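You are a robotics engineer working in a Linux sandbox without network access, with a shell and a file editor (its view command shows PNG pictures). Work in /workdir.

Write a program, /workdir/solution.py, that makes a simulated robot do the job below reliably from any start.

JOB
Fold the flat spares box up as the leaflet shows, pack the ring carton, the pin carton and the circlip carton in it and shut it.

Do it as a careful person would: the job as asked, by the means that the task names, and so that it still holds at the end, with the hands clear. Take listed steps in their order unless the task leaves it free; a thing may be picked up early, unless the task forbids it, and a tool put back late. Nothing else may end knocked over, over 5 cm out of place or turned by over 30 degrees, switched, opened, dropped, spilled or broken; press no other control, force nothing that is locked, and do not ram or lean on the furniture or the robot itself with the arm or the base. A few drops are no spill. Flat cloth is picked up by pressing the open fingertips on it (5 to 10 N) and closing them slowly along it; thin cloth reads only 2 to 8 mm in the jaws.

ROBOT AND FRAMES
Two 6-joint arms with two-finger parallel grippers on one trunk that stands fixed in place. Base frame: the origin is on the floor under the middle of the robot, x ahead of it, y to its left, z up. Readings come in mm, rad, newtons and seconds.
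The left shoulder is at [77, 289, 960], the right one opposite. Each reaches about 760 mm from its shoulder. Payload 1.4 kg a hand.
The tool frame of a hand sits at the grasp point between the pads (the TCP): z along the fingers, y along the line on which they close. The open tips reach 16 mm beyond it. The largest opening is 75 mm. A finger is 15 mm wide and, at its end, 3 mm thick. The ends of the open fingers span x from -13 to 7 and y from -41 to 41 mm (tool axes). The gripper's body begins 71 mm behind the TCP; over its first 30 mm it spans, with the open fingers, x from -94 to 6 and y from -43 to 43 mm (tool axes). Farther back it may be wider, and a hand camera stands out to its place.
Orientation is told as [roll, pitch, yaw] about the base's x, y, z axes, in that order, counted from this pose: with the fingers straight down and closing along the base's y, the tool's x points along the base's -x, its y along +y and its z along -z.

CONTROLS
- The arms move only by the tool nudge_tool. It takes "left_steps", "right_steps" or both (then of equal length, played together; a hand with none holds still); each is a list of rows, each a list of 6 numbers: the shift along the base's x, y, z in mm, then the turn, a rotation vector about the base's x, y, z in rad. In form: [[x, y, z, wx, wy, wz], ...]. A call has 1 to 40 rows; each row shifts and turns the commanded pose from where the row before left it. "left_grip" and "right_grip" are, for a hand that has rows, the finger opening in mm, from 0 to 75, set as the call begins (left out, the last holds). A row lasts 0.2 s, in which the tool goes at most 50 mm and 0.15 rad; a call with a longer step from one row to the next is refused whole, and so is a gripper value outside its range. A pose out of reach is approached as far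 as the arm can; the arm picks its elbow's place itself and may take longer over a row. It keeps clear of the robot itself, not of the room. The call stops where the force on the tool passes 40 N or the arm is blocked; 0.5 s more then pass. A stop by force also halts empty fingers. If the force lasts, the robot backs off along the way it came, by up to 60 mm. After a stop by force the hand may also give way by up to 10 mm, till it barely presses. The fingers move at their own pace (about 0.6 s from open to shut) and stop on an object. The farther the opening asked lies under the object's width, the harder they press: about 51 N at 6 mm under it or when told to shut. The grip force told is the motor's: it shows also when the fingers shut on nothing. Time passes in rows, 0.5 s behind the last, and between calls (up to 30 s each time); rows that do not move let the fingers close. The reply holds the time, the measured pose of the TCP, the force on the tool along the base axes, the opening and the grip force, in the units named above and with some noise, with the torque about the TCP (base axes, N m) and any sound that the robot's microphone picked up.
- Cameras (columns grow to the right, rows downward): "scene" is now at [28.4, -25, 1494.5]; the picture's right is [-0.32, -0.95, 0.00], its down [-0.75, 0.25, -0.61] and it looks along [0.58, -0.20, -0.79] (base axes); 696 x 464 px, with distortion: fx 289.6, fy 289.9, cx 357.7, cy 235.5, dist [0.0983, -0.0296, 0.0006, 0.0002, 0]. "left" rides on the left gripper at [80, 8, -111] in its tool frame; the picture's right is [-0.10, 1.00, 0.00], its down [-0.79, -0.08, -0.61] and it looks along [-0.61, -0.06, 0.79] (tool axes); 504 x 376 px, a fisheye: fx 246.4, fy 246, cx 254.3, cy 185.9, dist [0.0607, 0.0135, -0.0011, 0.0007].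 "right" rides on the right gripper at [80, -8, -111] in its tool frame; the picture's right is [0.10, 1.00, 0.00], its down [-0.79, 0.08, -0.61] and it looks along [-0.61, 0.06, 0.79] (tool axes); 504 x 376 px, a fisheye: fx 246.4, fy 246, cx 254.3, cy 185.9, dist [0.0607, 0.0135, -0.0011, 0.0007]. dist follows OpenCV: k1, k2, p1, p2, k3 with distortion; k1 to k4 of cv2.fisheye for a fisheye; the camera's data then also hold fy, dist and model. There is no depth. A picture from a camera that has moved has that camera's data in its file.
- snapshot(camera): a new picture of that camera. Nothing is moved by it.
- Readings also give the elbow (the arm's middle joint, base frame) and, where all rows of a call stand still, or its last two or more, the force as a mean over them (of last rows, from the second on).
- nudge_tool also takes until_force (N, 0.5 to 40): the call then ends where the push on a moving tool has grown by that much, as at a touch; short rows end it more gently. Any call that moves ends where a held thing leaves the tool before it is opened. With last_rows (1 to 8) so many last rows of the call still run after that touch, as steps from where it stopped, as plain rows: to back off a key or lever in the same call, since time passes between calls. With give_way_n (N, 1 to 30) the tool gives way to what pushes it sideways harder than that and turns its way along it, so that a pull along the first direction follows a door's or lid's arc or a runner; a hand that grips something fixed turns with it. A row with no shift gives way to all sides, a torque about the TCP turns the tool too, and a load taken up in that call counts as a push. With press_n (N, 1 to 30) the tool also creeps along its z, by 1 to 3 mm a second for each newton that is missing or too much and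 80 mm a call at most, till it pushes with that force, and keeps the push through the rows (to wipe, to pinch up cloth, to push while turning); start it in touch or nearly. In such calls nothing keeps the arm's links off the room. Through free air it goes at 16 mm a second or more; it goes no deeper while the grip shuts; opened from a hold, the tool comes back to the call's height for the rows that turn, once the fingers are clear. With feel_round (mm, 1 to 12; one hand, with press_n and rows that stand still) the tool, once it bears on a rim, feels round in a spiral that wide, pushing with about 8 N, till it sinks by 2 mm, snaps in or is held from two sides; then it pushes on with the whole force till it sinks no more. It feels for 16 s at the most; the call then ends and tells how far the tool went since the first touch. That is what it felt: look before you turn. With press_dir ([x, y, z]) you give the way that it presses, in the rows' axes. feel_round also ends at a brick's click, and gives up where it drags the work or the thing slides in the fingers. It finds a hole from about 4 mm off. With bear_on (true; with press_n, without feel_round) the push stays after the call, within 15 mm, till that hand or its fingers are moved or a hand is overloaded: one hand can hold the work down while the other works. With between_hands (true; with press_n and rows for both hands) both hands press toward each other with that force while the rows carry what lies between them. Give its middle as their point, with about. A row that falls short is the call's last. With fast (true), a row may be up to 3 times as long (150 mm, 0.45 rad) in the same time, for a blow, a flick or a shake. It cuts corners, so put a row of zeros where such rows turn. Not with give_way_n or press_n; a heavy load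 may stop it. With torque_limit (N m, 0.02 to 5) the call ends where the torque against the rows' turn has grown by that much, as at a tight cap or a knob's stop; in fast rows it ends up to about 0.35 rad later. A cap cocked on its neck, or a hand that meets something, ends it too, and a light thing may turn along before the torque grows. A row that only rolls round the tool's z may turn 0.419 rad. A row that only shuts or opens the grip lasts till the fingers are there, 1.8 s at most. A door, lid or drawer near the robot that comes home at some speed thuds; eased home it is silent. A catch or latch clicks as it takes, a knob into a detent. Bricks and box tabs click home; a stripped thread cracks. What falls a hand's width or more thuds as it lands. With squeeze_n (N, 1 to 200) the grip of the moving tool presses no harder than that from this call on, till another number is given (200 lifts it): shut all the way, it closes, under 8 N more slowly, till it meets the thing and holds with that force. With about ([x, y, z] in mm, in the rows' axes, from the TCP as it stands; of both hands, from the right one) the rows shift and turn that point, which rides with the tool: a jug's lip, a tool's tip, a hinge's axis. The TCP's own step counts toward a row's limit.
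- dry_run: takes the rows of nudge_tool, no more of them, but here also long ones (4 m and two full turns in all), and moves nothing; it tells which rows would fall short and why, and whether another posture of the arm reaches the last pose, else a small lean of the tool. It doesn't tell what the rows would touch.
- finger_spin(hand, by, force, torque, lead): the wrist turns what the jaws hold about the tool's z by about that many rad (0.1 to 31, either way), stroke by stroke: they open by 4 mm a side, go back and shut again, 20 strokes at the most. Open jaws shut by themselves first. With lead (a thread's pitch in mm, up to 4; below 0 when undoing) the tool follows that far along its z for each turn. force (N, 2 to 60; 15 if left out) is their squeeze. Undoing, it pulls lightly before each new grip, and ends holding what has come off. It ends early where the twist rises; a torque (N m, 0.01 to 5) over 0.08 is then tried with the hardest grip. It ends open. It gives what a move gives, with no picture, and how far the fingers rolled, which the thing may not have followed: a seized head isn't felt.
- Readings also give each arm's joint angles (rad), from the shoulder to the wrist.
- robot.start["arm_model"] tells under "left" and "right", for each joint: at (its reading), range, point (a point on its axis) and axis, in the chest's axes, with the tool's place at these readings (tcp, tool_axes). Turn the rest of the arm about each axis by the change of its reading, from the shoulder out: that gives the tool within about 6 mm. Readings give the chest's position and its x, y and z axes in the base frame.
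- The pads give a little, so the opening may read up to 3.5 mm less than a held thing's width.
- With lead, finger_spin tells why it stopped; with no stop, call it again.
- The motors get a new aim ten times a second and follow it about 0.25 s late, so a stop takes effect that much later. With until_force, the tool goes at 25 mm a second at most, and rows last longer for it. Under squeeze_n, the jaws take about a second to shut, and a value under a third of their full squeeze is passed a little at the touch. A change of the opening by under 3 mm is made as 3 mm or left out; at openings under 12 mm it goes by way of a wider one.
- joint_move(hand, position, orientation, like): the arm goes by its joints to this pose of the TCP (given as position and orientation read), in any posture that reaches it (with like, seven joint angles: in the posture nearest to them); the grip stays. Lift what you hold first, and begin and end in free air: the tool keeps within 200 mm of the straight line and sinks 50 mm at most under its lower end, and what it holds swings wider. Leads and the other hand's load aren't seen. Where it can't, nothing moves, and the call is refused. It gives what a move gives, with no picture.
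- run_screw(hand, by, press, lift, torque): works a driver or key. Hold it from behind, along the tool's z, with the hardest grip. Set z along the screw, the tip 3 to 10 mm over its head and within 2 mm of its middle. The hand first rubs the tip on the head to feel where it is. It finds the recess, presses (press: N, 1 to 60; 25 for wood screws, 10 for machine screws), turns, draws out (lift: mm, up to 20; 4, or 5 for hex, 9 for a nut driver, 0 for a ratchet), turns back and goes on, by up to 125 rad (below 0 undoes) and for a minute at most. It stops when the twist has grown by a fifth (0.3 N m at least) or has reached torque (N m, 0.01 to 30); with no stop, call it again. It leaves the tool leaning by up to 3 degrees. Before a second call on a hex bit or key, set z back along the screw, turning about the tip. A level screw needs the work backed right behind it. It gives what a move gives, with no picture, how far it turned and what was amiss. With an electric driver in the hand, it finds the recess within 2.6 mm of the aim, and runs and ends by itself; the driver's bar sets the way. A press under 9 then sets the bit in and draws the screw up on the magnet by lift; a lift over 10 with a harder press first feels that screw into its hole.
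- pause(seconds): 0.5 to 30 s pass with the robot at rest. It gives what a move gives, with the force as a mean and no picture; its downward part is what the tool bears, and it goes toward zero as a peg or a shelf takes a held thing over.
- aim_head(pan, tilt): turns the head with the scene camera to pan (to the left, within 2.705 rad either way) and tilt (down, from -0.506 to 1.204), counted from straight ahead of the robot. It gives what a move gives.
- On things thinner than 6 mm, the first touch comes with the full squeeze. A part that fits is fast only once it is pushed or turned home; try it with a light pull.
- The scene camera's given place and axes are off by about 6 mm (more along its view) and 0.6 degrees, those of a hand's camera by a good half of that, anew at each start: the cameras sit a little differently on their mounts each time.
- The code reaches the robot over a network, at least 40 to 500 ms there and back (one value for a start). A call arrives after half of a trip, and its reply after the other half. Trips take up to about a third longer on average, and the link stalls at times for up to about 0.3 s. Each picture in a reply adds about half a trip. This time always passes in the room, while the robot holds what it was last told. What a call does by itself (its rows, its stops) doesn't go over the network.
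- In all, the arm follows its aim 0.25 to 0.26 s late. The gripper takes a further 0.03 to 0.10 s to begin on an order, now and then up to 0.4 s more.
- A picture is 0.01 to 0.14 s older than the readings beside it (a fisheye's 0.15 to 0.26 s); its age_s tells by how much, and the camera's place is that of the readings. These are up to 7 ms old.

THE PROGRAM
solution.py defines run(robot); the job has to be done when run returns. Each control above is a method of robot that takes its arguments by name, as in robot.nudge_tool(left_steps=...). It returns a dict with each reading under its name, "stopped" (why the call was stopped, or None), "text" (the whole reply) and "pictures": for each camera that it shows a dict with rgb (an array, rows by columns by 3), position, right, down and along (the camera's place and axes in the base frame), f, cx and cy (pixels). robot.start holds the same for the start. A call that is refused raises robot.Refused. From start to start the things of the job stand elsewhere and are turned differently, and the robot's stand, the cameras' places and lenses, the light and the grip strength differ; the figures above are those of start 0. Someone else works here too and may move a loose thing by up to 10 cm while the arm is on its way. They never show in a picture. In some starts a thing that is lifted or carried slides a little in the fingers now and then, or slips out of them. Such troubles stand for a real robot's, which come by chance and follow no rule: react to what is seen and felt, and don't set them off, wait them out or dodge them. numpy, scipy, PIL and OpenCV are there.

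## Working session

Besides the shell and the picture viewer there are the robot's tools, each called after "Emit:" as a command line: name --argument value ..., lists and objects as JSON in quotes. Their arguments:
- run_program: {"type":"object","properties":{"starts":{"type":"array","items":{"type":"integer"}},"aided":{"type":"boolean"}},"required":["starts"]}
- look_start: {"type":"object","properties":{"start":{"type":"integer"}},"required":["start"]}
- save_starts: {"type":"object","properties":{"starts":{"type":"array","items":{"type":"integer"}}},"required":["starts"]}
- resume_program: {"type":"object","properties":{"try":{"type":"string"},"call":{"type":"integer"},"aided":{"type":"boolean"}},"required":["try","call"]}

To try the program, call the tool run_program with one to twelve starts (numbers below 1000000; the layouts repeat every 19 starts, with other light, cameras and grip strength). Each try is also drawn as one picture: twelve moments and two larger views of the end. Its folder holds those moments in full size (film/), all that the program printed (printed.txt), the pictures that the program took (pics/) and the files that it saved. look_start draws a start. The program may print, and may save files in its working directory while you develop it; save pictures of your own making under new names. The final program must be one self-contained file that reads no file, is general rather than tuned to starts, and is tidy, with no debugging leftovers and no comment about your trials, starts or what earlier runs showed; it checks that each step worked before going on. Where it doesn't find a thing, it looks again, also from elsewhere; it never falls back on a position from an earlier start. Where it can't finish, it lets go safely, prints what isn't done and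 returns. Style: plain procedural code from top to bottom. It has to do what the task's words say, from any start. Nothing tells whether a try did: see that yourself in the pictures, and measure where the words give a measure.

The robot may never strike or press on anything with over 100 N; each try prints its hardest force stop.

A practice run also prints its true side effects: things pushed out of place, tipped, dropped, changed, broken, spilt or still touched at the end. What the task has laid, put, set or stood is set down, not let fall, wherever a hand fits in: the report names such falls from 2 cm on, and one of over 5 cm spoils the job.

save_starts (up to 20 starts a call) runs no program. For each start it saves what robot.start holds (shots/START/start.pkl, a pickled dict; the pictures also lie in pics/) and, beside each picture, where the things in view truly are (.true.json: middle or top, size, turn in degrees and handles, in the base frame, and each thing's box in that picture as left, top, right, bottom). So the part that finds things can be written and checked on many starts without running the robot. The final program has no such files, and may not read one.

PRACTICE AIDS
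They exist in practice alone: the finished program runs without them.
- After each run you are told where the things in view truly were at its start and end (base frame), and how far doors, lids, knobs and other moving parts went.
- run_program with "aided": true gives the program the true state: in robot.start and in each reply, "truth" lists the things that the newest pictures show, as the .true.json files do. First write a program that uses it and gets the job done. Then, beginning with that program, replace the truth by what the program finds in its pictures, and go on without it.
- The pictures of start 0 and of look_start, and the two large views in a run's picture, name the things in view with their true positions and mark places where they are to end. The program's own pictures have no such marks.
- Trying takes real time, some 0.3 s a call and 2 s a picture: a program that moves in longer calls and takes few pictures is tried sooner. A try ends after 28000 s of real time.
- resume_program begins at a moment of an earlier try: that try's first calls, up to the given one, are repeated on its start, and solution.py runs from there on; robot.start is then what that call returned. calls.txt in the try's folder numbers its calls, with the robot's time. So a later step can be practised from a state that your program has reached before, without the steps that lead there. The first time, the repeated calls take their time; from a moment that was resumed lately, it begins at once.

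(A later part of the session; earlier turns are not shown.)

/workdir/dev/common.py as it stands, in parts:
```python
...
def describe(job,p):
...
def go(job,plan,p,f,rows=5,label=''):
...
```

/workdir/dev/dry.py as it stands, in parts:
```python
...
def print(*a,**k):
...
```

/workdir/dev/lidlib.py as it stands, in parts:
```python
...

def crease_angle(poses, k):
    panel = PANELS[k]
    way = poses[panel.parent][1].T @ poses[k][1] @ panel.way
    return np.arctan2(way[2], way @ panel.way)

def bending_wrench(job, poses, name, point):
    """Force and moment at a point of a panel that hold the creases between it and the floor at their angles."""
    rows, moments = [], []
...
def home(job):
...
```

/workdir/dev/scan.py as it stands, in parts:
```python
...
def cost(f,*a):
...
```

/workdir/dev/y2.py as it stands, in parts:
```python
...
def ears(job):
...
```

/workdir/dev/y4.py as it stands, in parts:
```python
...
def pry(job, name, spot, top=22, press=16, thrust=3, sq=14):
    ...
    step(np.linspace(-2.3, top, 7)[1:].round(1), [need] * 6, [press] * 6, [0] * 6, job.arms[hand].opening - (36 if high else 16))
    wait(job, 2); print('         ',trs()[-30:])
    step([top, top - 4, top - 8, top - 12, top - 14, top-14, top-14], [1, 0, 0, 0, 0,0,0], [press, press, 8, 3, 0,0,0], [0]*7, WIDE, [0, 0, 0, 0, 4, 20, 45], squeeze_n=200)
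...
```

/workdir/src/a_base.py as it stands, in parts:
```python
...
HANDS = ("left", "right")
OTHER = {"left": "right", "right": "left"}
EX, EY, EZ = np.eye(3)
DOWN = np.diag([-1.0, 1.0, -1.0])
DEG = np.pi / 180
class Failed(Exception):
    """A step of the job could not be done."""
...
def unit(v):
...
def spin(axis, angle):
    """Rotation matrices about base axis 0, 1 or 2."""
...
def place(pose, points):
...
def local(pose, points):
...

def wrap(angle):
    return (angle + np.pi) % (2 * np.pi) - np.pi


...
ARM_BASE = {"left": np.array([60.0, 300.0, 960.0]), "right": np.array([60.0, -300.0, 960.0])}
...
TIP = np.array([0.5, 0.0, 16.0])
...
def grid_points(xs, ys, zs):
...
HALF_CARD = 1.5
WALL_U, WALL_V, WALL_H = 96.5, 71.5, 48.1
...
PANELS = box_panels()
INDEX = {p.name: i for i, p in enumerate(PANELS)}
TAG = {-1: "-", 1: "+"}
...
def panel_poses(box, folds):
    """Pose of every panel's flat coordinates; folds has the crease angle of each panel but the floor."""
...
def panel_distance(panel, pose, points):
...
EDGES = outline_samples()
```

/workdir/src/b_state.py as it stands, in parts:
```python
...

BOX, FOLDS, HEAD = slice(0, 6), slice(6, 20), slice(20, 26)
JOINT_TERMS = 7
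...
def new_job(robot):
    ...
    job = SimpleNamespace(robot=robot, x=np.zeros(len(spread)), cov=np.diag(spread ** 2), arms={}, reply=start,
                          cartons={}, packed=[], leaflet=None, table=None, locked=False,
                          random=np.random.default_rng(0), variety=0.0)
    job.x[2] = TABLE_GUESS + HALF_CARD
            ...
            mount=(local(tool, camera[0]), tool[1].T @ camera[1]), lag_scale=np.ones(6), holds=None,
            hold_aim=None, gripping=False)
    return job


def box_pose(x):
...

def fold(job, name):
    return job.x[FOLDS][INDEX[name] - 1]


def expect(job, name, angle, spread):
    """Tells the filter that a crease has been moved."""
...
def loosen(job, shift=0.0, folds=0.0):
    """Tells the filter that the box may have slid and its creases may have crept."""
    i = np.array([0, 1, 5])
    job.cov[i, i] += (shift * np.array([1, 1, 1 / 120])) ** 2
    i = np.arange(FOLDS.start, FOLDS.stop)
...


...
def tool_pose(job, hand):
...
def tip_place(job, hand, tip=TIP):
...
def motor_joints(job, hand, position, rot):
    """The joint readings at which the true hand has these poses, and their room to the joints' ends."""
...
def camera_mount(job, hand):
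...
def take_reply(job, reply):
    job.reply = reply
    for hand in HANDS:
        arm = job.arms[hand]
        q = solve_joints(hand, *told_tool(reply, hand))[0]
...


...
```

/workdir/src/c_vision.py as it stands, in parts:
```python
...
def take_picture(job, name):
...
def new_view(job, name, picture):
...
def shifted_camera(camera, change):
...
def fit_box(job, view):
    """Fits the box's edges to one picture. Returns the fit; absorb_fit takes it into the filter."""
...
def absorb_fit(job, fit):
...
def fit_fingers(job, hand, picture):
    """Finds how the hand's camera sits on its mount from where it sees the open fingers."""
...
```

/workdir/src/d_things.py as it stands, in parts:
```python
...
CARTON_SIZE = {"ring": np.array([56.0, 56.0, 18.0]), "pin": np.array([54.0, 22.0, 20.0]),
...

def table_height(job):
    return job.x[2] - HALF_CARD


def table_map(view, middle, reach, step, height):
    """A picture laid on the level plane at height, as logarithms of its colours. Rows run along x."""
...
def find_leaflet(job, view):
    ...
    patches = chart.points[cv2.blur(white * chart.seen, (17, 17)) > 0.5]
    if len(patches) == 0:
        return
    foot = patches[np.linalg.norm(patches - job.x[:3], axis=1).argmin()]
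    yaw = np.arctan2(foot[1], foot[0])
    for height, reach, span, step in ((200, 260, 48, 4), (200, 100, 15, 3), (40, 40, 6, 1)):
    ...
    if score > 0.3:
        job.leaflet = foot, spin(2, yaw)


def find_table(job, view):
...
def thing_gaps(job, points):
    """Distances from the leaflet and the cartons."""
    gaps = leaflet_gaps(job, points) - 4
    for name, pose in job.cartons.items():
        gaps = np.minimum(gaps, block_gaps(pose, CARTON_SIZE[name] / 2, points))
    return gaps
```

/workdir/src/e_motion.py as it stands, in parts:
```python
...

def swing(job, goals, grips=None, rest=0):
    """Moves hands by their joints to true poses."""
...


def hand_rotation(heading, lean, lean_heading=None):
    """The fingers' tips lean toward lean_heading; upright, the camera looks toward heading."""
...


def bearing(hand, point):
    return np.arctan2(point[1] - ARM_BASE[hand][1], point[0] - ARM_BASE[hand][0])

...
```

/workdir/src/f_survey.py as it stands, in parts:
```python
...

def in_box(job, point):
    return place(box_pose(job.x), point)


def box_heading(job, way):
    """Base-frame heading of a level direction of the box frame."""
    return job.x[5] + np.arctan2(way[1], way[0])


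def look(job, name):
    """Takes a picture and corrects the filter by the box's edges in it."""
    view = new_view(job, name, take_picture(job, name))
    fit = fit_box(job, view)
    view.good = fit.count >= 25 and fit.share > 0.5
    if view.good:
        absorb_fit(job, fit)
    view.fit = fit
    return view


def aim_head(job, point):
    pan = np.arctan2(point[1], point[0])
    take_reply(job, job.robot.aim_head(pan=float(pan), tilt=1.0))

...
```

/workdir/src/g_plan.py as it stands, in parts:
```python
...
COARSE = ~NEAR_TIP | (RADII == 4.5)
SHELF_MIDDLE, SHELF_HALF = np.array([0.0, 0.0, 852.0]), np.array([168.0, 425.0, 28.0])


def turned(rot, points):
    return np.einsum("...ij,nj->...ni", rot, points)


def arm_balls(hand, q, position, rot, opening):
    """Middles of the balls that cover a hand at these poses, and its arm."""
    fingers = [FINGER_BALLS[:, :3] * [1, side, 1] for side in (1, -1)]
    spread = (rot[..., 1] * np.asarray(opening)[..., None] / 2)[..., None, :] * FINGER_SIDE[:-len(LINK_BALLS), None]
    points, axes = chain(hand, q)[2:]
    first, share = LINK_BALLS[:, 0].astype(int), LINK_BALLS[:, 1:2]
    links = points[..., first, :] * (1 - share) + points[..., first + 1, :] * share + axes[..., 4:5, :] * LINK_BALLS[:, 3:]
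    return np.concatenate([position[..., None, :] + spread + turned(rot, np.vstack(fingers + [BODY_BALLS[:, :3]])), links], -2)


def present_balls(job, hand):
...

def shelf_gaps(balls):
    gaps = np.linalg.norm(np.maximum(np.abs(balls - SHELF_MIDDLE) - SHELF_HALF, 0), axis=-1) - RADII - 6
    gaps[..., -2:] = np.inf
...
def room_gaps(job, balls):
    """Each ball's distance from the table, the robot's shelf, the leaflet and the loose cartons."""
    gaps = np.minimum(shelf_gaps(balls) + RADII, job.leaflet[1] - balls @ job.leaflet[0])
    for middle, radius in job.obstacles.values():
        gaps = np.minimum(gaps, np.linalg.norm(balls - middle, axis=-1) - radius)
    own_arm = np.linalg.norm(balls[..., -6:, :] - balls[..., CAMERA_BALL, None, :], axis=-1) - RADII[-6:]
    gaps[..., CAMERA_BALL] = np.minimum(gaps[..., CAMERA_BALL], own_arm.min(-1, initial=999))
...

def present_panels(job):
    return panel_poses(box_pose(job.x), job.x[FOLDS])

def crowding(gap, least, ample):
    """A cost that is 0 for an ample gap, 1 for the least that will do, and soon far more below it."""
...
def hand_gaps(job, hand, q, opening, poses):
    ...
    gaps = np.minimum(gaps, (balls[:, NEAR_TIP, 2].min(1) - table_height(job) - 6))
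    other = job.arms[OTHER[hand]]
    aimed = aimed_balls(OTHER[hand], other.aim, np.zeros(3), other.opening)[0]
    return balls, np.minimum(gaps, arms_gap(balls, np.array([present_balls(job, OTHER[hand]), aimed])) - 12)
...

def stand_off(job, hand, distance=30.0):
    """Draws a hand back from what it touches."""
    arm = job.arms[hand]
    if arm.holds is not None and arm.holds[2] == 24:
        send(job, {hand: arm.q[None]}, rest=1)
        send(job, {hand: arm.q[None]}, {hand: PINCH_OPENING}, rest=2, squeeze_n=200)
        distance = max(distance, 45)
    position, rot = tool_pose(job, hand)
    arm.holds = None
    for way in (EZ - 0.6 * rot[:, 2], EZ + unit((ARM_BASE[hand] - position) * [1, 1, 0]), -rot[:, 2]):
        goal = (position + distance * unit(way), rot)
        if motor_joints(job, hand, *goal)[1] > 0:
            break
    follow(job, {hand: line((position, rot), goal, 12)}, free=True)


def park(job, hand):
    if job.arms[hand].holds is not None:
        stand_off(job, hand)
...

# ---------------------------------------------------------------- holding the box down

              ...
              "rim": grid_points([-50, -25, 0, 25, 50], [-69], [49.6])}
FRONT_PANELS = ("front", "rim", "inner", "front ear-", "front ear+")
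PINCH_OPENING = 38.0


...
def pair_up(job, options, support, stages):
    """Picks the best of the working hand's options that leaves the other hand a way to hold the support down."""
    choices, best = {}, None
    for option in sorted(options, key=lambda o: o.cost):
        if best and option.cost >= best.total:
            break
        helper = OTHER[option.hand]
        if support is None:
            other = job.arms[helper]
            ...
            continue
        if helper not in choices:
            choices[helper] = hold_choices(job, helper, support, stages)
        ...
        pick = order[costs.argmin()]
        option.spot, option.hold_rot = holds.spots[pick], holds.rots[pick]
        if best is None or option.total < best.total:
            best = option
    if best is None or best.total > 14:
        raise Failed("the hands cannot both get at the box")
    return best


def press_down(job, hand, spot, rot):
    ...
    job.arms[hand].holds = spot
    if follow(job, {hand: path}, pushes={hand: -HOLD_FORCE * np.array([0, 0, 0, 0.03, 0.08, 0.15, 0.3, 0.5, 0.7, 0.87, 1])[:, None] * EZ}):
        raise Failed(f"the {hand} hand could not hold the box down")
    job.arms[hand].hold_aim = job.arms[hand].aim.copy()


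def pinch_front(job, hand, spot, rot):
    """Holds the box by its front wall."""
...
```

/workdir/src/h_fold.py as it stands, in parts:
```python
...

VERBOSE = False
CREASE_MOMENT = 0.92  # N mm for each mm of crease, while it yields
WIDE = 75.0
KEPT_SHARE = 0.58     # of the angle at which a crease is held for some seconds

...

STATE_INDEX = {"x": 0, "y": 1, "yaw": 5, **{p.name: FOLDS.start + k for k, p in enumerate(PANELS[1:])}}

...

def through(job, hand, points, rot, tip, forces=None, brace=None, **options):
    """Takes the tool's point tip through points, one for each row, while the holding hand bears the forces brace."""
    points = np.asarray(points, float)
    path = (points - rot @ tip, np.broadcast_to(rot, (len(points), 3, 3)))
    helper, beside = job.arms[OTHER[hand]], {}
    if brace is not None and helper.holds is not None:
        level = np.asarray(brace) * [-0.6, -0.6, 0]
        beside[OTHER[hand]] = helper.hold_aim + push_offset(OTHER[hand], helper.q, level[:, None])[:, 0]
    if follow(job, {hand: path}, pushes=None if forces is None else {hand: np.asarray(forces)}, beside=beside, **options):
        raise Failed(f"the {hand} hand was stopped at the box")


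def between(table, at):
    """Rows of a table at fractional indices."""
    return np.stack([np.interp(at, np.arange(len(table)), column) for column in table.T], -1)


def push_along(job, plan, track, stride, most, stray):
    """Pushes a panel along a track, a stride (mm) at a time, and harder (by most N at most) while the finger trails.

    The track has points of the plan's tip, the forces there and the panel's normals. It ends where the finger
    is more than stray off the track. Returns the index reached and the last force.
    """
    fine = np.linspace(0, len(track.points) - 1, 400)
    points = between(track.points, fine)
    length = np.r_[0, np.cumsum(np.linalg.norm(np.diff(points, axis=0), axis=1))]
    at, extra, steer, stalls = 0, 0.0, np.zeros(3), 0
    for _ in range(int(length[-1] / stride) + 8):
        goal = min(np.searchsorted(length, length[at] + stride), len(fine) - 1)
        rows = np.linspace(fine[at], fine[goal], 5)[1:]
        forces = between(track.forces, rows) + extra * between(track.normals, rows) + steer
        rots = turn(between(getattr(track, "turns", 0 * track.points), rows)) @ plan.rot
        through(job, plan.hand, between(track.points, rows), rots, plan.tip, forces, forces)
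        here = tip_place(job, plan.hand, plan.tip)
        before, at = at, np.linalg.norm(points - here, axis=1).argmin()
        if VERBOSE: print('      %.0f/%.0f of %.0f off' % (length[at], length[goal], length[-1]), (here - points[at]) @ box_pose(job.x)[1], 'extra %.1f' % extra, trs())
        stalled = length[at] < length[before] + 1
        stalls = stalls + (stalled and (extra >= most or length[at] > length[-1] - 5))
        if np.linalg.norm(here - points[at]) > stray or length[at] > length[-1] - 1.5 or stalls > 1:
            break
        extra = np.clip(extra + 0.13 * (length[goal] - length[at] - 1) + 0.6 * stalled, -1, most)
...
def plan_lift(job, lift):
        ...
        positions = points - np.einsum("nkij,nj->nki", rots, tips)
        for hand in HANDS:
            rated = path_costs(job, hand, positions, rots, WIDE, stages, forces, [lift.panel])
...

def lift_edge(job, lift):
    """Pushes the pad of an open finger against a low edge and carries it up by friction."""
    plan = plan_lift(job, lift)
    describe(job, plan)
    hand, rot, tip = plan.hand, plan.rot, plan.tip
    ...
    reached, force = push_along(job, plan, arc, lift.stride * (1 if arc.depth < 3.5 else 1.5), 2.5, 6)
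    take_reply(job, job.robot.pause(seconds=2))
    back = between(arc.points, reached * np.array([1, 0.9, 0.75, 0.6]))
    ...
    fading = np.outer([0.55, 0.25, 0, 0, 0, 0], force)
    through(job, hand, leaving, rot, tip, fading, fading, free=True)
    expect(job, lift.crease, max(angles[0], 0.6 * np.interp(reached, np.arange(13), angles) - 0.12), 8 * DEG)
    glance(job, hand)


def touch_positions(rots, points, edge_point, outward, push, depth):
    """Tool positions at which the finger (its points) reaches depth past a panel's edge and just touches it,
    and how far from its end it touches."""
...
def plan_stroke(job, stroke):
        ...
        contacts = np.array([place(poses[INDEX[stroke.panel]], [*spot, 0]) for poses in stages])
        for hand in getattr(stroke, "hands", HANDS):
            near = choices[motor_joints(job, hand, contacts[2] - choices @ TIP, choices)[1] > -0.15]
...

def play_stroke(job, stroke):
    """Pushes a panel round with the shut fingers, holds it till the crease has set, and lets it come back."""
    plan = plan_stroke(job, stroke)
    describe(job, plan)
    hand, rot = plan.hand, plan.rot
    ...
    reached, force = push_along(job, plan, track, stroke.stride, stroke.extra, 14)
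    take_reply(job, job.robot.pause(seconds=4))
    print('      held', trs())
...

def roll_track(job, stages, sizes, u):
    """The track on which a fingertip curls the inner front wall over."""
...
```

```bash
cd /workdir; cp -r src dev/src_old2; python3 - <<'E'
def sub(path, old, new, count=1):
    s=open(path).read()
    assert old in s, (path, old)
    open(path,'w').write(s.replace(old,new) if count==0 else s.replace(old,new,count))
# state
sub('src/b_state.py','''cartons={}, packed=[], leaflet=None, table=None, locked=False,
                          random=np.random.default_rng(0), variety=0.0)''','''cartons={}, packed=[], leaflet=(np.array([3000.0, 0, 0]), np.eye(3)), table=None,
                          clicks=0, locked=False, random=np.random.default_rng(0), variety=0.0)''')
sub('src/b_state.py','hold_aim=None, gripping=False)','hold_aim=None, gripping=False, load=None)')
sub('src/b_state.py','''    job.reply = reply
''','''    job.reply = reply
    job.clicks += sum(line.count("click") for line in reply["text"].splitlines() if line.startswith("heard"))
''')
sub('src/b_state.py','BOX, FOLDS, HEAD = slice(0, 6), slice(6, 20), slice(20, 26)','FOLDS, HEAD = slice(6, 20), slice(20, 26)\nSTAND = [0, 1, 5]  # the box\'s x, y and yaw')
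sub('src/b_state.py','''    i = np.array([0, 1, 5])
    job.cov[i, i] +=''','''    job.cov[STAND, STAND] +=''')
sub('src/b_state.py','''def fold(job, name):''','''def in_box(job, point):
    return place(box_pose(job.x), point)


def box_heading(job, way):
    """Base-frame heading of a level direction of the box frame."""
    return job.x[5] + heading_of(way)


def table_height(job):
    return job.x[2] - HALF_CARD


def present_panels(job):
    return panel_poses(box_pose(job.x), job.x[FOLDS])


def folded(job, angles):
    """The panels' poses with some creases at other angles."""
    return panel_poses(box_pose(job.x), [angles.get(p.name, now) for p, now in zip(PANELS[1:], job.x[FOLDS])])


def fold(job, name):''')
sub('src/a_base.py','''def wrap(angle):''','''def turned(rot, points):
    return np.einsum("...ij,nj->...ni", rot, points)


def heading_of(way):
    return np.arctan2(way[1], way[0])


def between(table, at):
    """Rows of a table at fractional indices."""
    return np.stack([np.interp(at, np.arange(len(table)), column) for column in table.T], -1)


def wrap(angle):''')
sub('src/d_things.py','''def table_height(job):
    return job.x[2] - HALF_CARD


''','')
sub('src/d_things.py','''    for name, pose in job.cartons.items():
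        gaps = np.minimum(gaps, block_gaps(pose, CARTON_SIZE[name] / 2, points))
    return gaps''','''    for name, pose in job.cartons.items():
        if name not in job.packed:
            gaps = np.minimum(gaps, block_gaps(pose, CARTON_SIZE[name] / 2, points))
    return gaps''')
sub('src/d_things.py','"""Distances from the leaflet and the cartons."""','"""Distances from the leaflet and the cartons that are not packed."""')
sub('src/d_things.py','''    if len(patches) == 0:
        return
''','''    if len(patches) == 0:
        return False
''')
sub('src/d_things.py','''        job.leaflet = foot, spin(2, yaw)
''','''        job.leaflet = foot, spin(2, yaw)
    return score > 0.3
''')
sub('src/d_things.py','yaw = np.arctan2(foot[1], foot[0])','yaw = heading_of(foot)')
# motion
sub('src/e_motion.py','''def hand_rotation(heading''','''def through(job, hand, points, rot, tip, forces=None, brace=None, **options):
    """Takes the tool's point tip through points, one for each row, while the holding hand bears the forces brace."""
    points = np.asarray(points, float)
    path = (points - rot @ tip, np.broadcast_to(rot, (len(points), 3, 3)))
    helper, beside = job.arms[OTHER[hand]], {}
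    if brace is not None and helper.holds is not None:
        level = np.asarray(brace) * [-0.6, -0.6, 0]
        beside[OTHER[hand]] = helper.hold_aim + push_offset(OTHER[hand], helper.q, level[:, None])[:, 0]
    if follow(job, {hand: path}, pushes=None if forces is None else {hand: np.asarray(forces)}, beside=beside, **options):
        raise Failed(f"the {hand} hand was stopped at the box")


def wait(job, seconds):
    take_reply(job, job.robot.pause(seconds=seconds))


def shut_jaws(job, hand, squeeze):
    """Grips with a squeeze (N). Returns the opening."""
    arm = job.arms[hand]
    arm.gripping = True
    send(job, {hand: arm.aim[None]}, {hand: 0}, rest=8, squeeze_n=squeeze)
    return arm.opening


def open_jaws(job, hand, opening):
    arm = job.arms[hand]
    for _ in range(3):
        send(job, {hand: arm.aim[None]}, {hand: opening}, rest=2, squeeze_n=200)
        if arm.opening > opening - 6:
            arm.gripping, arm.load = False, None
            return
    raise Failed(f"the {hand} hand does not open")


def tool_choices(toward, tilts, leans, twists, sift=True):
    """Rotations whose fingertips tilt toward a heading and lean across it (degrees)."""
    tilt, lean, twist = grid_points(tilts, leans, twists).T * DEG
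    rots = spin(2, toward) @ spin(1, -tilt) @ spin(0, lean) @ spin(2, twist) @ DOWN
    return rots[rots[:, 2, 2] < -0.62] if sift else rots


def hand_rotation(heading''')
sub('src/e_motion.py','return np.arctan2(point[1] - ARM_BASE[hand][1], point[0] - ARM_BASE[hand][0])','return heading_of(point[:2] - ARM_BASE[hand][:2])')
s=open('src/e_motion.py').read(); a=s.index('def swing('); b=s.index('def through(')
s=s[:a]+s[b:]; open('src/e_motion.py','w').write(s)
# plan
s=open('src/g_plan.py').read()
def cut(s,a,b): i=s.index(a); j=s.index(b,i); return s[:i]+s[j:]
s=cut(s,'def turned(','def arm_balls'); s=cut(s,'def table_height(','def shelf_gaps'); s=cut(s,'def present_panels(','def crowding')
s=s.replace('''SHELF_MIDDLE, SHELF_HALF = np.array([0.0, 0.0, 852.0]), np.array([168.0, 425.0, 28.0])''','''SHELF_POSE, SHELF_HALF = (np.array([0.0, 0.0, 852.0]), np.eye(3)), np.array([168.0, 425.0, 28.0])''')
s=s.replace("np.linalg.norm(np.maximum(np.abs(balls - SHELF_MIDDLE) - SHELF_HALF, 0), axis=-1) - RADII - 6","block_gaps(SHELF_POSE, SHELF_HALF, balls) - RADII - 6")
s=s.replace('''    gaps = np.minimum(shelf_gaps(balls) + RADII, job.leaflet[1] - balls @ job.leaflet[0])
    for middle, radius in job.obstacles.values():
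        gaps = np.minimum(gaps, np.linalg.norm(balls - middle, axis=-1) - radius)
''','''    gaps = np.minimum(shelf_gaps(balls) + RADII, thing_gaps(job, balls))
''')
s=s.replace('''    other = job.arms[OTHER[hand]]
    aimed = aimed_balls(OTHER[hand], other.aim''','''    if job.arms[hand].load is not None:
        load = position[:, None] + turned(rot, job.arms[hand].load)
        apart = [panel_distance(panel, pose, load) for panel, pose in zip(PANELS, poses)]
        gaps = np.minimum(gaps, np.min(apart + [thing_gaps(job, load), load[..., 2] - table_height(job)], (0, 2)))
    other = job.arms[OTHER[hand]]
    aimed = aimed_balls(OTHER[hand], other.aim''')
a=s.index('def stand_off('); b=s.index('def park(')
s=s[:a]+'''def stand_off(job, hand, distance=30.0):
    """Lets go, and draws a hand back from what it touches."""
    arm = job.arms[hand]
    position, rot = tool_pose(job, hand)
    ways = [EZ - 0.6 * rot[:, 2], EZ + unit((ARM_BASE[hand] - position) * [1, 1, 0]), -rot[:, 2]]
    if arm.gripping:
        send(job, {hand: arm.q[None]}, rest=1)
        open_jaws(job, hand, min(max(PINCH_OPENING, arm.opening + 12), WIDE))
        ways, distance = ways[-1:] + ways, max(distance, 45)
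    arm.holds = None
    for way in ways:
        goal = (position + distance * unit(way), rot)
        if motor_joints(job, hand, *goal)[1] > 0:
            follow(job, {hand: line(tool_pose(job, hand), goal, 12)}, free=True)
            return


'''+s[b:]
s=s.replace('PINCH_OPENING = 38.0\n','').replace('''

def arm_balls(''','''WIDE, PINCH_OPENING = 75.0, 38.0


def arm_balls(''',1).replace('28.0])\n\nWIDE','28.0])\nWIDE')
a=s.index('# ---------------------------------------------------------------- holding the box down')
open('src/f_clear.py','w').write(s[:a]); hold=s[a:]
hold=hold.replace('''    choices, best = {}, None
    for option in sorted(options, key=lambda o: o.cost):
        if best and option.cost >= best.total:
            break
        helper = OTHER[option.hand]
''','''    choices, best = {}, NO_PLAN
    for option in sorted(options, key=lambda o: o.cost):
        if option.cost >= best.total:
            break
        helper = OTHER[option.hand]
''')
hold=cut(hold,'        if support is None:','        if helper not in choices')
hold=hold.replace('''        option.spot, option.hold_rot = holds.spots[pick], holds.rots[pick]
        if best is None or option.total < best.total:
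            best = option
    if best is None or best.total > 14:
        raise Failed("the hands cannot both get at the box")
    return best
''','''        option.support, option.spot, option.hold_rot = support, holds.spots[pick], holds.rots[pick]
        if option.total < best.total:
            best = option
    return best
''')
hold=hold.replace('FRONT_PANELS = (','NO_PLAN = SimpleNamespace(total=14.0)\nFRONT_PANELS = (')
a=hold.index('def pinch_front(')
hold=hold[:a]+'''def pinch_wall(job, hand, spot, rot):
    """Takes a standing wall between the jaws."""
    tip = lowest_point(rot) * [1, 0, 1]
    if job.arms[hand].holds is not None:
        stand_off(job, hand)
    pose = at_tip(in_box(job, spot), rot, tip)
    travel(job, hand, (pose[0] - rot[:, 2] * 45 / -rot[2, 2], rot), PINCH_OPENING)
    glance(job, hand)
    slide(job, hand, at_tip(in_box(job, spot), rot, tip), 12)
    job.arms[hand].holds = spot
    thinnest, thickest = (5, 14) if job.locked else (0.7, 6)
    if not thinnest < shut_jaws(job, hand, 32) < thickest:
        raise Failed(f"the {hand} hand missed a wall of the box")


def make_room(job, hand, pose):
    """Parks the other hand if it is in the way of this pose."""
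    balls = arm_balls(hand, motor_joints(job, hand, *pose)[0], *pose, 0)
    if arms_gap(balls, present_balls(job, OTHER[hand])) < 45:
        park(job, OTHER[hand])


def take_hold(job, plan):
    """Puts the helping hand where the plan wants it, if it is not there yet."""
    helper = OTHER[plan.hand]
    if job.arms[plan.hand].holds is not None:
        stand_off(job, plan.hand)
    if not plan.hold_rot.any():
        return
    make_room(job, helper, at_tip(in_box(job, plan.spot), plan.hold_rot))
    if plan.support == "front":
        pinch_wall(job, helper, plan.spot, plan.hold_rot)
        through(job, helper, [tool_pose(job, helper)[0] - EZ] * 4, plan.hold_rot, np.zeros(3),
                np.outer([0.1, 0.2, 0.35, 0.5], -HOLD_FORCE * EZ))
    else:
        press_down(job, helper, plan.spot, plan.hold_rot)
    job.arms[helper].hold_aim = job.arms[helper].aim.copy()


'''
hold=hold.replace('''        raise Failed(f"the {hand} hand could not hold the box down")
    job.arms[hand].hold_aim = job.arms[hand].aim.copy()
''','''        raise Failed(f"the {hand} hand could not hold the box down")
''')
hold=hold.replace('''    if follow(job, {hand: path}, pushes={hand: -HOLD_FORCE * np.array([0, 0, 0, 0.03, 0.08, 0.15, 0.3, 0.5, 0.7, 0.87, 1])[:, None] * EZ}):''','''    rising = [0, 0, 0, 0.03, 0.08, 0.15, 0.3, 0.5, 0.7, 0.87, 1]
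    if follow(job, {hand: path}, pushes={hand: np.outer(rising, -HOLD_FORCE * EZ)}):''')
open('src/h_hold.py','w').write(hold)
import os; os.remove('src/g_plan.py'); os.remove('src/f_survey.py'); os.rename('src/h_fold.py','src/i_fold.py')
s=open('src/i_fold.py').read()
s=cut(s,'STATE_INDEX =','def push_along')
s=s.replace('VERBOSE = False\n','').replace('WIDE = 75.0\n','')
s=''.join(l for l in s.splitlines(True) if 'print(' not in l and 'describe(' not in l)
s=s.replace('''def lift_edge(job, lift):
    """Pushes the pad of an open finger against a low edge and carries it up by friction."""
    plan = plan_lift(job, lift)
''','''def lift_edge(job, lift, plan):
    """Pushes the pad of an open finger against a low edge and carries it up by friction."""
''').replace('''def play_stroke(job, stroke):
    """Pushes a panel round with the shut fingers, holds it till the crease has set, and lets it come back."""
    plan = plan_stroke(job, stroke)
''','''def play_stroke(job, stroke, plan):
    """Pushes a panel round with the shut fingers, holds it till the crease has set, and lets it come back."""
''').replace('take_reply(job, job.robot.pause(seconds=2))','wait(job, 2)').replace('take_reply(job, job.robot.pause(seconds=4))','wait(job, 4)')
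s=s.replace('for hand in getattr(stroke, "hands", HANDS):','for hand in HANDS:')
s=s.replace('''            fading, fading, free=True)
    glance(job, hand)


def roll_track''','''            fading, fading, free=True)
    held = np.interp(reached, np.arange(len(stages)), [crease_angle(poses, INDEX[stroke.panel]) for poses in stages])
    expect(job, stroke.panel, max(fold(job, stroke.panel), KEPT_SHARE * held), 18 * DEG)
    glance(job, hand)


def roll_track''').replace("0.6 * np.interp(reached, np.arange(13), angles) - 0.12), 8 * DEG)","0.6 * np.interp(reached, np.arange(13), angles) - 0.06), 14 * DEG)")
s=s.replace('''def push_along(''','''def crease_angle(poses, k):
    panel = PANELS[k]
    way = poses[panel.parent][1].T @ poses[k][1] @ panel.way
    return np.arctan2(way[2], way @ panel.way)


def push_along(''',1)
s=s[:s.index('def roll_track')]
open('src/i_fold.py','w').write(s)
E
cat > src/g_survey.py <<'E'
# ---------------------------------------------------------------- looking round

def look(job, name):
    """Takes a picture and corrects the filter by the box's edges in it."""
    view = new_view(job, name, take_picture(job, name))
    fit = fit_box(job, view)
    view.good = fit.count >= 25 and fit.share > 0.5
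    if view.good:
        absorb_fit(job, fit)
        view.camera = shifted_camera(view.camera, fit.change[20:])
    return view


def glance(job, hand):
    loosen(job, 1.0)
    look(job, hand)


def aim_head(job, pan):
    take_reply(job, job.robot.aim_head(pan=float(pan), tilt=1.0))


def locate_box(job, near, reach):
    """Searches the head camera's pictures for the box. Returns the view that shows it."""
    for pan in (0.0, -0.5, 0.5):
        aim_head(job, heading_of(near) + pan)
        view = new_view(job, "scene", take_picture(job, "scene"))
        score, x, y, yaw = find_box(job, view, near, reach, np.arange(0, 360, 4) * DEG)
        if score > 0.45:
            job.x[STAND] = x, y, wrap(yaw)
            loosen(job, shift=12)
            view = look(job, "scene")
            if view.good:
                return view
    raise Failed("the box was not found")


def view_pose(job, hand, target, distance, twist=0.0, sideways=0.0):
    """A clear pose from which the hand's camera sees target just beyond the fingertips, or None."""
    toward = bearing(hand, target)
    eye, axes = camera_mount(job, hand)
    for lean in np.arange(0, 1.0, 0.1):
        rot = hand_rotation(toward + twist, np.hypot(lean, sideways), toward + np.arctan2(sideways, lean))
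        position = target - rot @ (eye + distance * unit(axes @ [0, -0.2, 1]))
        position[2] = max(position[2], job.x[2] + 75)
        q, room = motor_joints(job, hand, position, rot)
        if room > 0.12 and hand_gaps(job, hand, q[None], WIDE, present_panels(job))[1][0] > 25:
            return position, rot
    return None


def calibrate(job, hand):
    """Looks at the flat blank from several postures, which shows the arm's and the camera's errors."""
    fingers = 0
    for twist, sideways, distance in ((0, 0, 300), (0.9, 0.3, 260), (-0.9, -0.3, 260), (0, 0, 235)):
        pose = view_pose(job, hand, in_box(job, [0, 30, 0]), distance, twist, sideways)
        if pose is None:
            continue
        travel(job, hand, pose, WIDE)
        wait(job, 0.5)
        picture = take_picture(job, hand)
        if fingers < 2:
            fingers += fit_fingers(job, hand, picture)
        fit = fit_box(job, new_view(job, hand, picture))
        if fit.share > 0.6:
            absorb_fit(job, fit)
    park(job, hand)


def note_cartons(job, view, names):
    """Notes where a view shows these cartons. Returns those that it does not show."""
    return [name for name in names if not find_carton(job, view, name, np.array([420.0, 0, 0]), 480)]


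def search_cartons(job, names):
    """Looks for cartons with the head, then with the hands' cameras. Returns those that were not found."""
    for pan in (-0.4, 0.3):
        if names:
            aim_head(job, pan)
            names = note_cartons(job, look(job, "scene"), names)
    aim_head(job, heading_of(job.x))
    for hand, x, y in (("right", 270, -120), ("right", 480, -120), ("left", 270, 150), ("left", 480, 150)):
        pose = view_pose(job, hand, np.array([x, y, job.x[2]]), 330) if names else None
        if pose is not None:
            travel(job, hand, pose, WIDE)
            names = note_cartons(job, look(job, hand), names)
            park(job, hand)
    return names


def survey(job):
    """Finds the blank, the leaflet, the table and the cartons, and the errors of the arms and cameras."""
    paths = {hand: line(tool_pose(job, hand), park_pose(hand), rows=12) for hand in HANDS}
    follow(job, paths, {hand: WIDE for hand in HANDS}, free=True)
    view = locate_box(job, np.array([400.0, 80.0]), 400)
    for pan in (0.7, -0.3):
        if find_leaflet(job, view):
            break
        aim_head(job, pan)
        view = look(job, "scene")
    for hand in HANDS:
        calibrate(job, hand)
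    aim_head(job, heading_of(job.x))
    view = look(job, "scene")
    find_leaflet(job, view)
    find_table(job, view)
    search_cartons(job, note_cartons(job, view, CARTON_SIZE))


E
cat > src/j_slide.py <<'E'
# ---------------------------------------------------------------- sliding the box to where the hands can work

def stand_poses(job, stands):
    """Poses of the box for rows of x, y and yaw."""
    return np.concatenate([stands[..., :2], np.full_like(stands[..., :1], job.x[2])], -1), spin(2, stands[..., 2])


def stand_costs(job, stands):
    """Rates places for the box by its room from other things and by how well the table bears its floor."""
    poses = panel_poses((np.zeros(3), np.eye(3)), job.x[FOLDS])
    outline = np.vstack([place(pose, EDGES.at[EDGES.panel == k][::4]) for k, pose in enumerate(poses)])
    origins, rots = stand_poses(job, stands)
    points = origins[..., None, :] + turned(rots, outline)
    gaps = np.minimum(thing_gaps(job, points), block_gaps(SHELF_POSE, SHELF_HALF, points) - 10).min(-1)
    floor = origins[..., None, :] + turned(rots, grid_points([-WALL_U, WALL_U], [-WALL_V, WALL_V], [0]))
    return crowding(gaps, 8, 28) + 3 * (~on_table(job, floor)).sum(-1)


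def wall_pinches(job):
    """Spots and tool rotations, in the box frame, at which a standing wall can be pinched, and what they cost."""
    leans = np.arange(-40, 41, 10)
    if job.locked:
        walls = [(HOLD_SPOTS["front"][::2], tool_choices(np.pi / 2, [0], leans, [90, 270]))]
    else:
        walls = [(grid_points([s * (WALL_U + 24 / np.tan(fold(job, "side" + TAG[s])))], [-30, 0, 30], [24]),
                  tool_choices(heading_of(-s * EX), [12, 0, -10], leans, [90, 270]))
                 for s in (-1, 1) if fold(job, "side" + TAG[s]) > 62 * DEG]
    pairs = [(spot, rot) for spots, rots in walls for spot in spots for rot in rots]
    return np.reshape([p[0] for p in pairs], (-1, 3)), np.reshape([p[1] for p in pairs], (-1, 3, 3))


def slide_pieces(job, route):
    """Splits a route of the box into pieces that one pinch each can do. Returns None if it cannot be done."""
    spots, rots = wall_pinches(job)
    held = spots - np.einsum("nij,nj->ni", rots, lowest_point(rots) * [1, 0, 1])
    origins, axes = stand_poses(job, route)
    positions, turns = origins + np.einsum("kij,nj->nki", axes, held), axes @ rots[:, None]
    touched = FRONT_PANELS if job.locked else ("side-", "side+")
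    balls = arm_balls("left", np.zeros((len(rots), 6)), positions[:, 0], turns[:, 0], PINCH_OPENING)
    gaps = card_gaps(present_panels(job), balls, touched, FINGER_SIDE != 0)[:, :-len(LINK_BALLS)].min(1)
    costs = np.full((2,) + positions.shape[:2], np.inf)
    for i, hand in enumerate(HANDS):
        for k in range(len(route)):
            rated = path_costs(job, hand, positions[:, k, None], turns[:, k, None], PINCH_OPENING, [], np.zeros(3))
            costs[i, rated.keep, k] = rated.costs + (crowding(gaps, 3, 10) + 2 * (1 + rots[:, 2, 2]))[rated.keep]
    pieces, first = [], 0
    while first < len(route) - 1:
        worst = np.maximum.accumulate(costs[..., first:], -1)
        steps = (worst < 3).sum(-1) - 1
        if steps.max() < 1 or len(pieces) > 3:
            return None
        i, n = np.unravel_index(worst[..., steps.max()].argmin(), steps.shape)
        pieces.append(SimpleNamespace(hand=HANDS[i], spot=spots[n], rot=rots[n],
                                      route=route[first:first + steps.max() + 1]))
        first += steps.max()
    return pieces


def plan_slide(job, goal):
    """A clear way for the box to the place goal, as pieces, or None."""
    start, count = job.x[STAND], 120
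    moves = np.tile([*(goal - start)[:2], wrap(goal[2] - start[2])], (count, 1))
    if abs(moves[0, 2]) > 2:
        moves[::2, 2] -= np.sign(moves[0, 2]) * 2 * np.pi
    share = np.linspace(0, 1, int(np.linalg.norm(moves[0] * [1, 1, 300]) / 22) + 6)[:, None]
    bows = job.random.normal(0, 1, (2, count, 1, 3)) * np.linspace(0, 1, count)[:, None, None] * [80, 80, 0.3]
    routes = start + share * moves[:, None] + bows[0] * np.sin(np.pi * share) + bows[1] * np.sin(2 * np.pi * share) / 2
    crowded = stand_costs(job, routes)
    crowded = (crowded - crowded[0, 0] * (1 - share[:, 0]) ** 2).max(1)
    lengths = np.linalg.norm(np.diff(routes, axis=1) * [1, 1, 200], axis=-1).sum(1)
    for k in np.argsort(crowded + lengths / 200)[:3]:
        pieces = slide_pieces(job, routes[k]) if crowded[k] < 2.5 else None
        if pieces:
            return pieces
    return None


def slide_box(job, piece):
    """Pinches a wall and slides the box along a route."""
    hand = piece.hand
    park(job, OTHER[hand])
    pinch_wall(job, hand, piece.spot, box_pose(job.x)[1] @ piece.rot)
    tool, box, thickness = tool_pose(job, hand), box_pose(job.x), job.arms[hand].opening
    held = local(box, tool[0]), box[1].T @ tool[1]
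    share = np.linspace(0, 1, 2 * len(piece.route))
    route = between(piece.route, share * (len(piece.route) - 1))
    off = job.x[STAND] - route[0]
    origins, axes = stand_poses(job, route + np.outer(1 - share, [*off[:2], wrap(off[2])]))
    origins[:-1, 2] += 3
    stopped = follow(job, {hand: (origins + axes @ held[0], axes @ held[1])})
    tool = tool_pose(job, hand)
    rot = tool[1] @ held[1].T
    job.x[STAND] = *(tool[0] - rot @ held[0])[:2], heading_of(rot[:, 0])
    loosen(job, 6, 3 * DEG)
    if stopped or job.arms[hand].opening < thickness - 1.2:
        raise Failed("the box did not follow the hand")
    stand_off(job, hand)
    aim_head(job, heading_of(job.x))
    glance(job, hand)


def imagined(job, stand):
    """A copy of the job with the box at another place and both hands free."""
    trial = SimpleNamespace(**vars(job))
    trial.x = job.x.copy()
    trial.x[STAND] = stand
    trial.arms = {hand: SimpleNamespace(**{**vars(arm), "holds": None}) for hand, arm in job.arms.items()}
    return trial


def stands_to_try(job, liked):
    """Free places for the box, well apart, from those nearest to a liked one or to its mirror image on."""
    stands = grid_points(np.arange(260, 541, 15), np.arange(-300, 301, 15), np.arange(-180, 180, 7.5) * DEG)

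    def apart(other):
        offsets = stands - other
        return np.hypot(np.hypot(offsets[:, 0], 0.6 * offsets[:, 1]), 130 * wrap(offsets[:, 2]))

    ranks = np.min([np.minimum(apart([x, y, yaw * DEG]), apart([x, -y, np.pi - yaw * DEG])) for x, y, yaw in liked], 0)
    ranks += 0.12 * apart(job.x[STAND])
    nearest = np.argsort(ranks)[:4000]
    stands, ranks = stands[nearest], ranks[nearest]
    costs = stand_costs(job, stands)
    ranks = np.where(costs < 1.5, ranks + 25 * costs, np.inf)
    picks = []
    while len(picks) < 24 and np.isfinite(ranks.min()):
        picks.append(stands[ranks.argmin()])
        ranks[apart(picks[-1]) < 32] = np.inf
    return picks


def find_plan(job, move):
    """Plans a move. Where the hands cannot do it well, the box is first slid to a better place."""
    plan = move.planner(job, move)
    if plan.total > move.fair and len(wall_pinches(job)[0]):
        best, pieces = plan.total - 1, []
        for tried, stand in enumerate(stands_to_try(job, move.liked)):
            if best < move.fair - 1 + 0.15 * tried and pieces:
                break
            total = move.planner(imagined(job, stand), move).total
            way = plan_slide(job, stand) if total < best else None
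            if way:
                best, pieces = total, way
        for piece in pieces:
            slide_box(job, piece)
        if pieces:
            plan = move.planner(job, move)
    if plan is NO_PLAN:
        raise Failed("the hands cannot get at the box")
    return plan


def let_go(job):
    """Frees both hands and parks them."""
    for hand in sorted(HANDS, key=lambda h: job.arms[h].holds is not None):
        if np.linalg.norm(tool_pose(job, hand)[0] - park_pose(hand)[0]) > 40:
            stand_off(job, hand, 45)
    for hand in sorted(HANDS, key=lambda h: -tool_pose(job, h)[0][2]):
        park(job, hand)


def try_move(job, move, attempt):
    """Plans and plays a move; later attempts go about it differently. After trouble it lets go and looks again."""
    job.variety = 0.7 * attempt
    try:
        move.player(job, move, find_plan(job, move))
    except (Failed, job.robot.Refused):
        let_go(job)
        loosen(job, 4, 10 * DEG)
        if not look(job, "scene").good:
            locate_box(job, job.x[:2], 300)
    job.variety = 0.0


E
cat > src/k_walls.py <<'E'
# ---------------------------------------------------------------- walls and ears

FLAT_STANDS = [(390, 70, 5)]  # x, y and yaw (degrees) at which the hands get at the flat box well


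def lift_move(crease, panel, spots, rise, giving=None, stride=10):
    return SimpleNamespace(planner=plan_lift, player=lift_edge, liked=FLAT_STANDS, fair=5.0, support="floor",
                           crease=crease, panel=panel, spots=np.array(spots, float), rise=rise * DEG,
                           giving=giving or {}, stride=stride)


def stroke_move(panel, keys, pushes, spots, depth, by_tip=0, stride=24, thrust=0, extra=1.2, back=0.25):
    """keys are the crease angles that the stroke passes, pushes the forces there."""
    return SimpleNamespace(planner=plan_stroke, player=play_stroke, liked=FLAT_STANDS, fair=5.0, support="floor",
                           panel=panel, keys=keys, pushes=pushes, spots=np.array(spots, float),
                           outward=np.sign(spots[0][0]) * EX, depth=depth, by_tip=by_tip, stride=stride,
                           thrust=thrust, extra=extra, back=back)


def side_move(job, s):
    name = "side" + TAG[s]
    now, spots = fold(job, name), [(s * 144.6, v) for v in (0, -45, 45)]
    if now < 28 * DEG:
        return lift_move(name, name, spots, 36 if now < 6 * DEG else 68)
    return stroke_move(name, [{name: now}, {name: 140 * DEG}], [3, 3.4], spots, 11, stride=18, thrust=1, extra=3)


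def raise_sides(job):
    for s in sorted(TAG, key=lambda s: plan_lift(job, lift_move("side" + TAG[s], "side" + TAG[s], [(s * 144.6, 0)], 36)).total):
        name, misses = "side" + TAG[s], 0
        while fold(job, name) < 72 * DEG:
            if misses > 4:
                raise Failed("a side wall does not stand up")
            before = fold(job, name)
            try_move(job, side_move(job, s), misses)
            misses += fold(job, name) < before + 5 * DEG


def ear_move(job, end, s, attempt):
    name, wall = end + " ear" + TAG[s], "side" + TAG[s]
    now, upright = fold(job, name), fold(job, wall)
    keys = [{name: now, wall: upright},
            {name: now + 20 * DEG, wall: max(upright, 88 * DEG) if now < 40 * DEG else upright},
            {name: max(90 * DEG, now + 25 * DEG), wall: upright},
            {name: min(132 + 10 * attempt, 150) * DEG, wall: upright - 5 * DEG}]
    return stroke_move(name, keys, [0.9] * 4, [(s * 141, 114.3 * (1 if end == "back" else -1))], 27, by_tip=3, back=0.3)


def fold_ears(job):
    for end in ("front", "back"):
        for s in TAG:
            for attempt in range(6):
                if fold(job, end + " ear" + TAG[s]) > 65 * DEG:
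                    break
                try_move(job, ear_move(job, end, s, attempt), attempt)
            else:
                raise Failed("an ear does not stay folded in")
    for s in TAG:
        name = "side" + TAG[s]
        if fold(job, name) < 73 * DEG:
            spots = [(s * 144.6, v) for v in (0, -30, 30)]
            try_move(job, stroke_move(name, [{name: fold(job, name)}, {name: 92 * DEG}], [1, 1.5], spots, 11, extra=1), 0)


def front_move(job):
    spots = [(u, -170.6) for u in (0, -15, 15)]
    return lift_move("front", "inner", spots, 36 if fold(job, "front") < 6 * DEG else 55)


def raise_front(job):
    for attempt in range(7):
        if fold(job, "front") > 24 * DEG:
            return
        try_move(job, front_move(job), max(attempt - 1, 0))
    raise Failed("the front wall does not come up")


# ---------------------------------------------------------------- rolling the inner wall over

ROLL_OPENING = 66.0


def roll_track(job, stages, sizes, u):
    """The track on which a fingertip curls the inner front wall over."""
    poses = [stage[INDEX["inner"]] for stage in stages]
    normals = np.array([pose[1][:, 2] for pose in poses])
    points = np.array([place(pose, [u, -158, -HALF_CARD]) for pose in poses])
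    back = np.clip(normals @ box_pose(job.x)[1][:, 1], 0, 1)[:, None]
    return SimpleNamespace(points=points - normals * back * (2.5 + 3 * back ** 4), normals=normals,
                           forces=sizes[:, None] * normals, steering=0.1)


def plan_roll(job, move):
    inward = box_pose(job.x)[1][:, 1]
    stages, sizes = stroke_stages(job, move, 6)
    choices = tool_choices(heading_of(inward), [0], np.arange(-45, 46, 7.5), [90, 270], False)
    tips = lowest_point(choices) * [1, 0, 1] + np.sign(choices[:, :, 1] @ inward)[:, None] * EY * ROLL_OPENING / 2
    tips[np.abs(choices[:, 2, 0]) < 0.01, 0] = TIP[0]
    options = []
    for u in (0, -12, 12):
        track = roll_track(job, stages, sizes, u)
        points = np.vstack([track.points, in_box(job, [[u, -32, 52], [u, -46, 6]])])
        forces = np.vstack([track.forces, -14 * EZ, -4 * EZ])
        rots = np.repeat(choices[:, None], len(points), 1)
        positions = points - np.einsum("nkij,nj->nki", rots, tips)
        for hand in HANDS:
            rated = path_costs(job, hand, positions, rots, ROLL_OPENING, stages, forces, ["inner", "rim"], FINGER_SIDE != 0)
            rated.costs += 3 * (1 + choices[rated.keep, 2, 2]) + 0.01 * abs(u)
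            options += [SimpleNamespace(hand=hand, cost=rated.costs[i], balls=rated.balls[i], aimed=rated.aimed[i],
                                        rot=choices[rated.keep[i]], tip=tips[rated.keep[i]], at=u,
                                        points=track.points, forces=track.forces) for i in best_few(rated, 5)]
    return pair_up(job, options, "floor", stages)


def box_tip(job, plan):
    return local(box_pose(job.x), tip_place(job, plan.hand, plan.tip))


def lean_on(job, plan, point, force, rows=5):
    """Takes the plan's tip to a point, while its push changes to force (both in the box frame)."""
    forces = np.linspace(plan.force, box_pose(job.x)[1] @ force, rows + 1)[1:]
    points = np.linspace(tip_place(job, plan.hand, plan.tip), in_box(job, point), rows + 1)[1:]
    plan.force = forces[-1]
    through(job, plan.hand, points, plan.rot, plan.tip, forces, forces)


def capture_ears(job, plan):
    """Presses and eases the inner wall by turns till it has drawn the side walls in and slips past the ears."""
    for _ in range(8):
        lean_on(job, plan, [plan.at, -32, min(box_tip(job, plan)[2], 56) - 3], [0, -3, -14])
        for _ in range(3):
            if box_tip(job, plan)[2] < 42:
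                return
            wait(job, 4)
        lean_on(job, plan, [plan.at, -35, box_tip(job, plan)[2] + 4], [0, 0, 0])
        wait(job, 1)
    raise Failed("the inner wall does not go down")


def roll_over(job, move, plan):
    """Curls the inner wall over with one finger of the open hand, and pinches it against the front wall."""
    hand, rot, tip = plan.hand, plan.rot, plan.tip
    take_hold(job, plan)
    behind = plan.points[0] - 12 * unit(plan.forces[0] * [1, 1, 0])
    travel(job, hand, at_tip(behind + 20 * EZ, rot, tip), ROLL_OPENING)
    glance(job, hand)
    move.keys[0] = {name: fold(job, name) for name in move.keys[0]}
    track = roll_track(job, *stroke_stages(job, move, 30), plan.at)
    inward = box_pose(job.x)[1][:, 1]
    through(job, hand, [track.points[0] - a * inward + b * EZ for a, b in ((14, 10), (12, 0), (5, 0), (0, 0))], rot, tip)
    for name, angle in (("front", 55), ("rim", 45), ("inner", 25)):
        expect(job, name, angle * DEG, 25 * DEG)
    plan.force = push_along(job, plan, track, 14, 1, 16)[1]
    capture_ears(job, plan)
    lean_on(job, plan, [plan.at, -46, 4], [0, -4, -5])
    lean_on(job, plan, [plan.at, -46, 3], [0, -4, -4])
    middle = tip * [1, 0, 1]
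    job.arms[hand].gripping = True
    for opening, squeeze in ((30, 20), (0, 20), (0, 35)):
        path = line(tool_pose(job, hand), at_tip(in_box(job, [plan.at, -68, 3]), rot, middle), tip=middle, rows=5)
        follow(job, {hand: path}, {hand: opening}, rest=3, pushes={hand: -3 * EZ}, squeeze_n=squeeze)
    if not 5 < job.arms[hand].opening < 13:
        raise Failed("the inner wall was not caught")
    for name, angle in (("front", 90), ("rim", 78), ("inner", 101), ("side-", 88.5), ("side+", 88.5),
                        ("front ear-", 90), ("front ear+", 90)):
        expect(job, name, angle * DEG, 2 * DEG)
    stand_off(job, hand, 68)
    press_tabs(job, hand, rot)


def press_tabs(job, hand, rot):
    """Presses on the rim till both tabs have clicked home."""
    plan = SimpleNamespace(hand=hand, rot=rot, tip=lowest_point(rot), force=np.zeros(3))
    slide(job, hand, at_tip(in_box(job, [0, -67, 72]), rot, plan.tip), 12, grip=0, tip=plan.tip, rest=2)
    glance(job, hand)
    for u in (0, -25, 25):
        lean_on(job, plan, [u, -67.5, 62], [0, 0, 0])
        lean_on(job, plan, [u, -67.5, 56], [0, 0, 0], 2)
        for force in (3, 8, 14, 20):
            lean_on(job, plan, [u, -67.5, 50], [0, 0, -force])
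            if job.clicks >= 2 and force > 3:
                break
        lean_on(job, plan, [u, -67.5, 52], [0, 0, 0])
        lean_on(job, plan, [u, -67.5, 72], [0, 0, 0])
        if job.clicks >= 2:
            break
    glance(job, hand)
    job.locked = job.clicks >= 2 and fold(job, "front") > 84 * DEG


def roll_move(job):
    names = ("front", "rim", "inner")
    keys = [{name: fold(job, name) for name in names}]
    keys += [{name: max(angle * DEG, fold(job, name)) for name, angle in zip(names, angles)}
             for angles in ((90, 6, 5), (94, 30, 14), (94, 58, 20))]
    return SimpleNamespace(planner=plan_roll, player=roll_over, liked=FLAT_STANDS, fair=5.0, panel="inner", keys=keys,
                           pushes=[0.5, 2.3, 4.5, 6])


def lock_front(job):
    job.clicks = 0
    for attempt in range(5):
        try_move(job, roll_move(job), attempt)
        if job.locked:
            return
    raise Failed("the inner wall's tabs have not clicked home")


def back_ear_move(job, s):
    name = "back ear" + TAG[s]
    keys = [{name: fold(job, name)}, {name: 110 * DEG}, {name: 155 * DEG}]
    return stroke_move(name, keys, [0.4, 0.9, 1], [(s * 141, 110.3)], 20, back=0.2)


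def square_back_ears(job):
    for s in TAG:
        for attempt in range(2):
            if fold(job, "back ear" + TAG[s]) < 84 * DEG:
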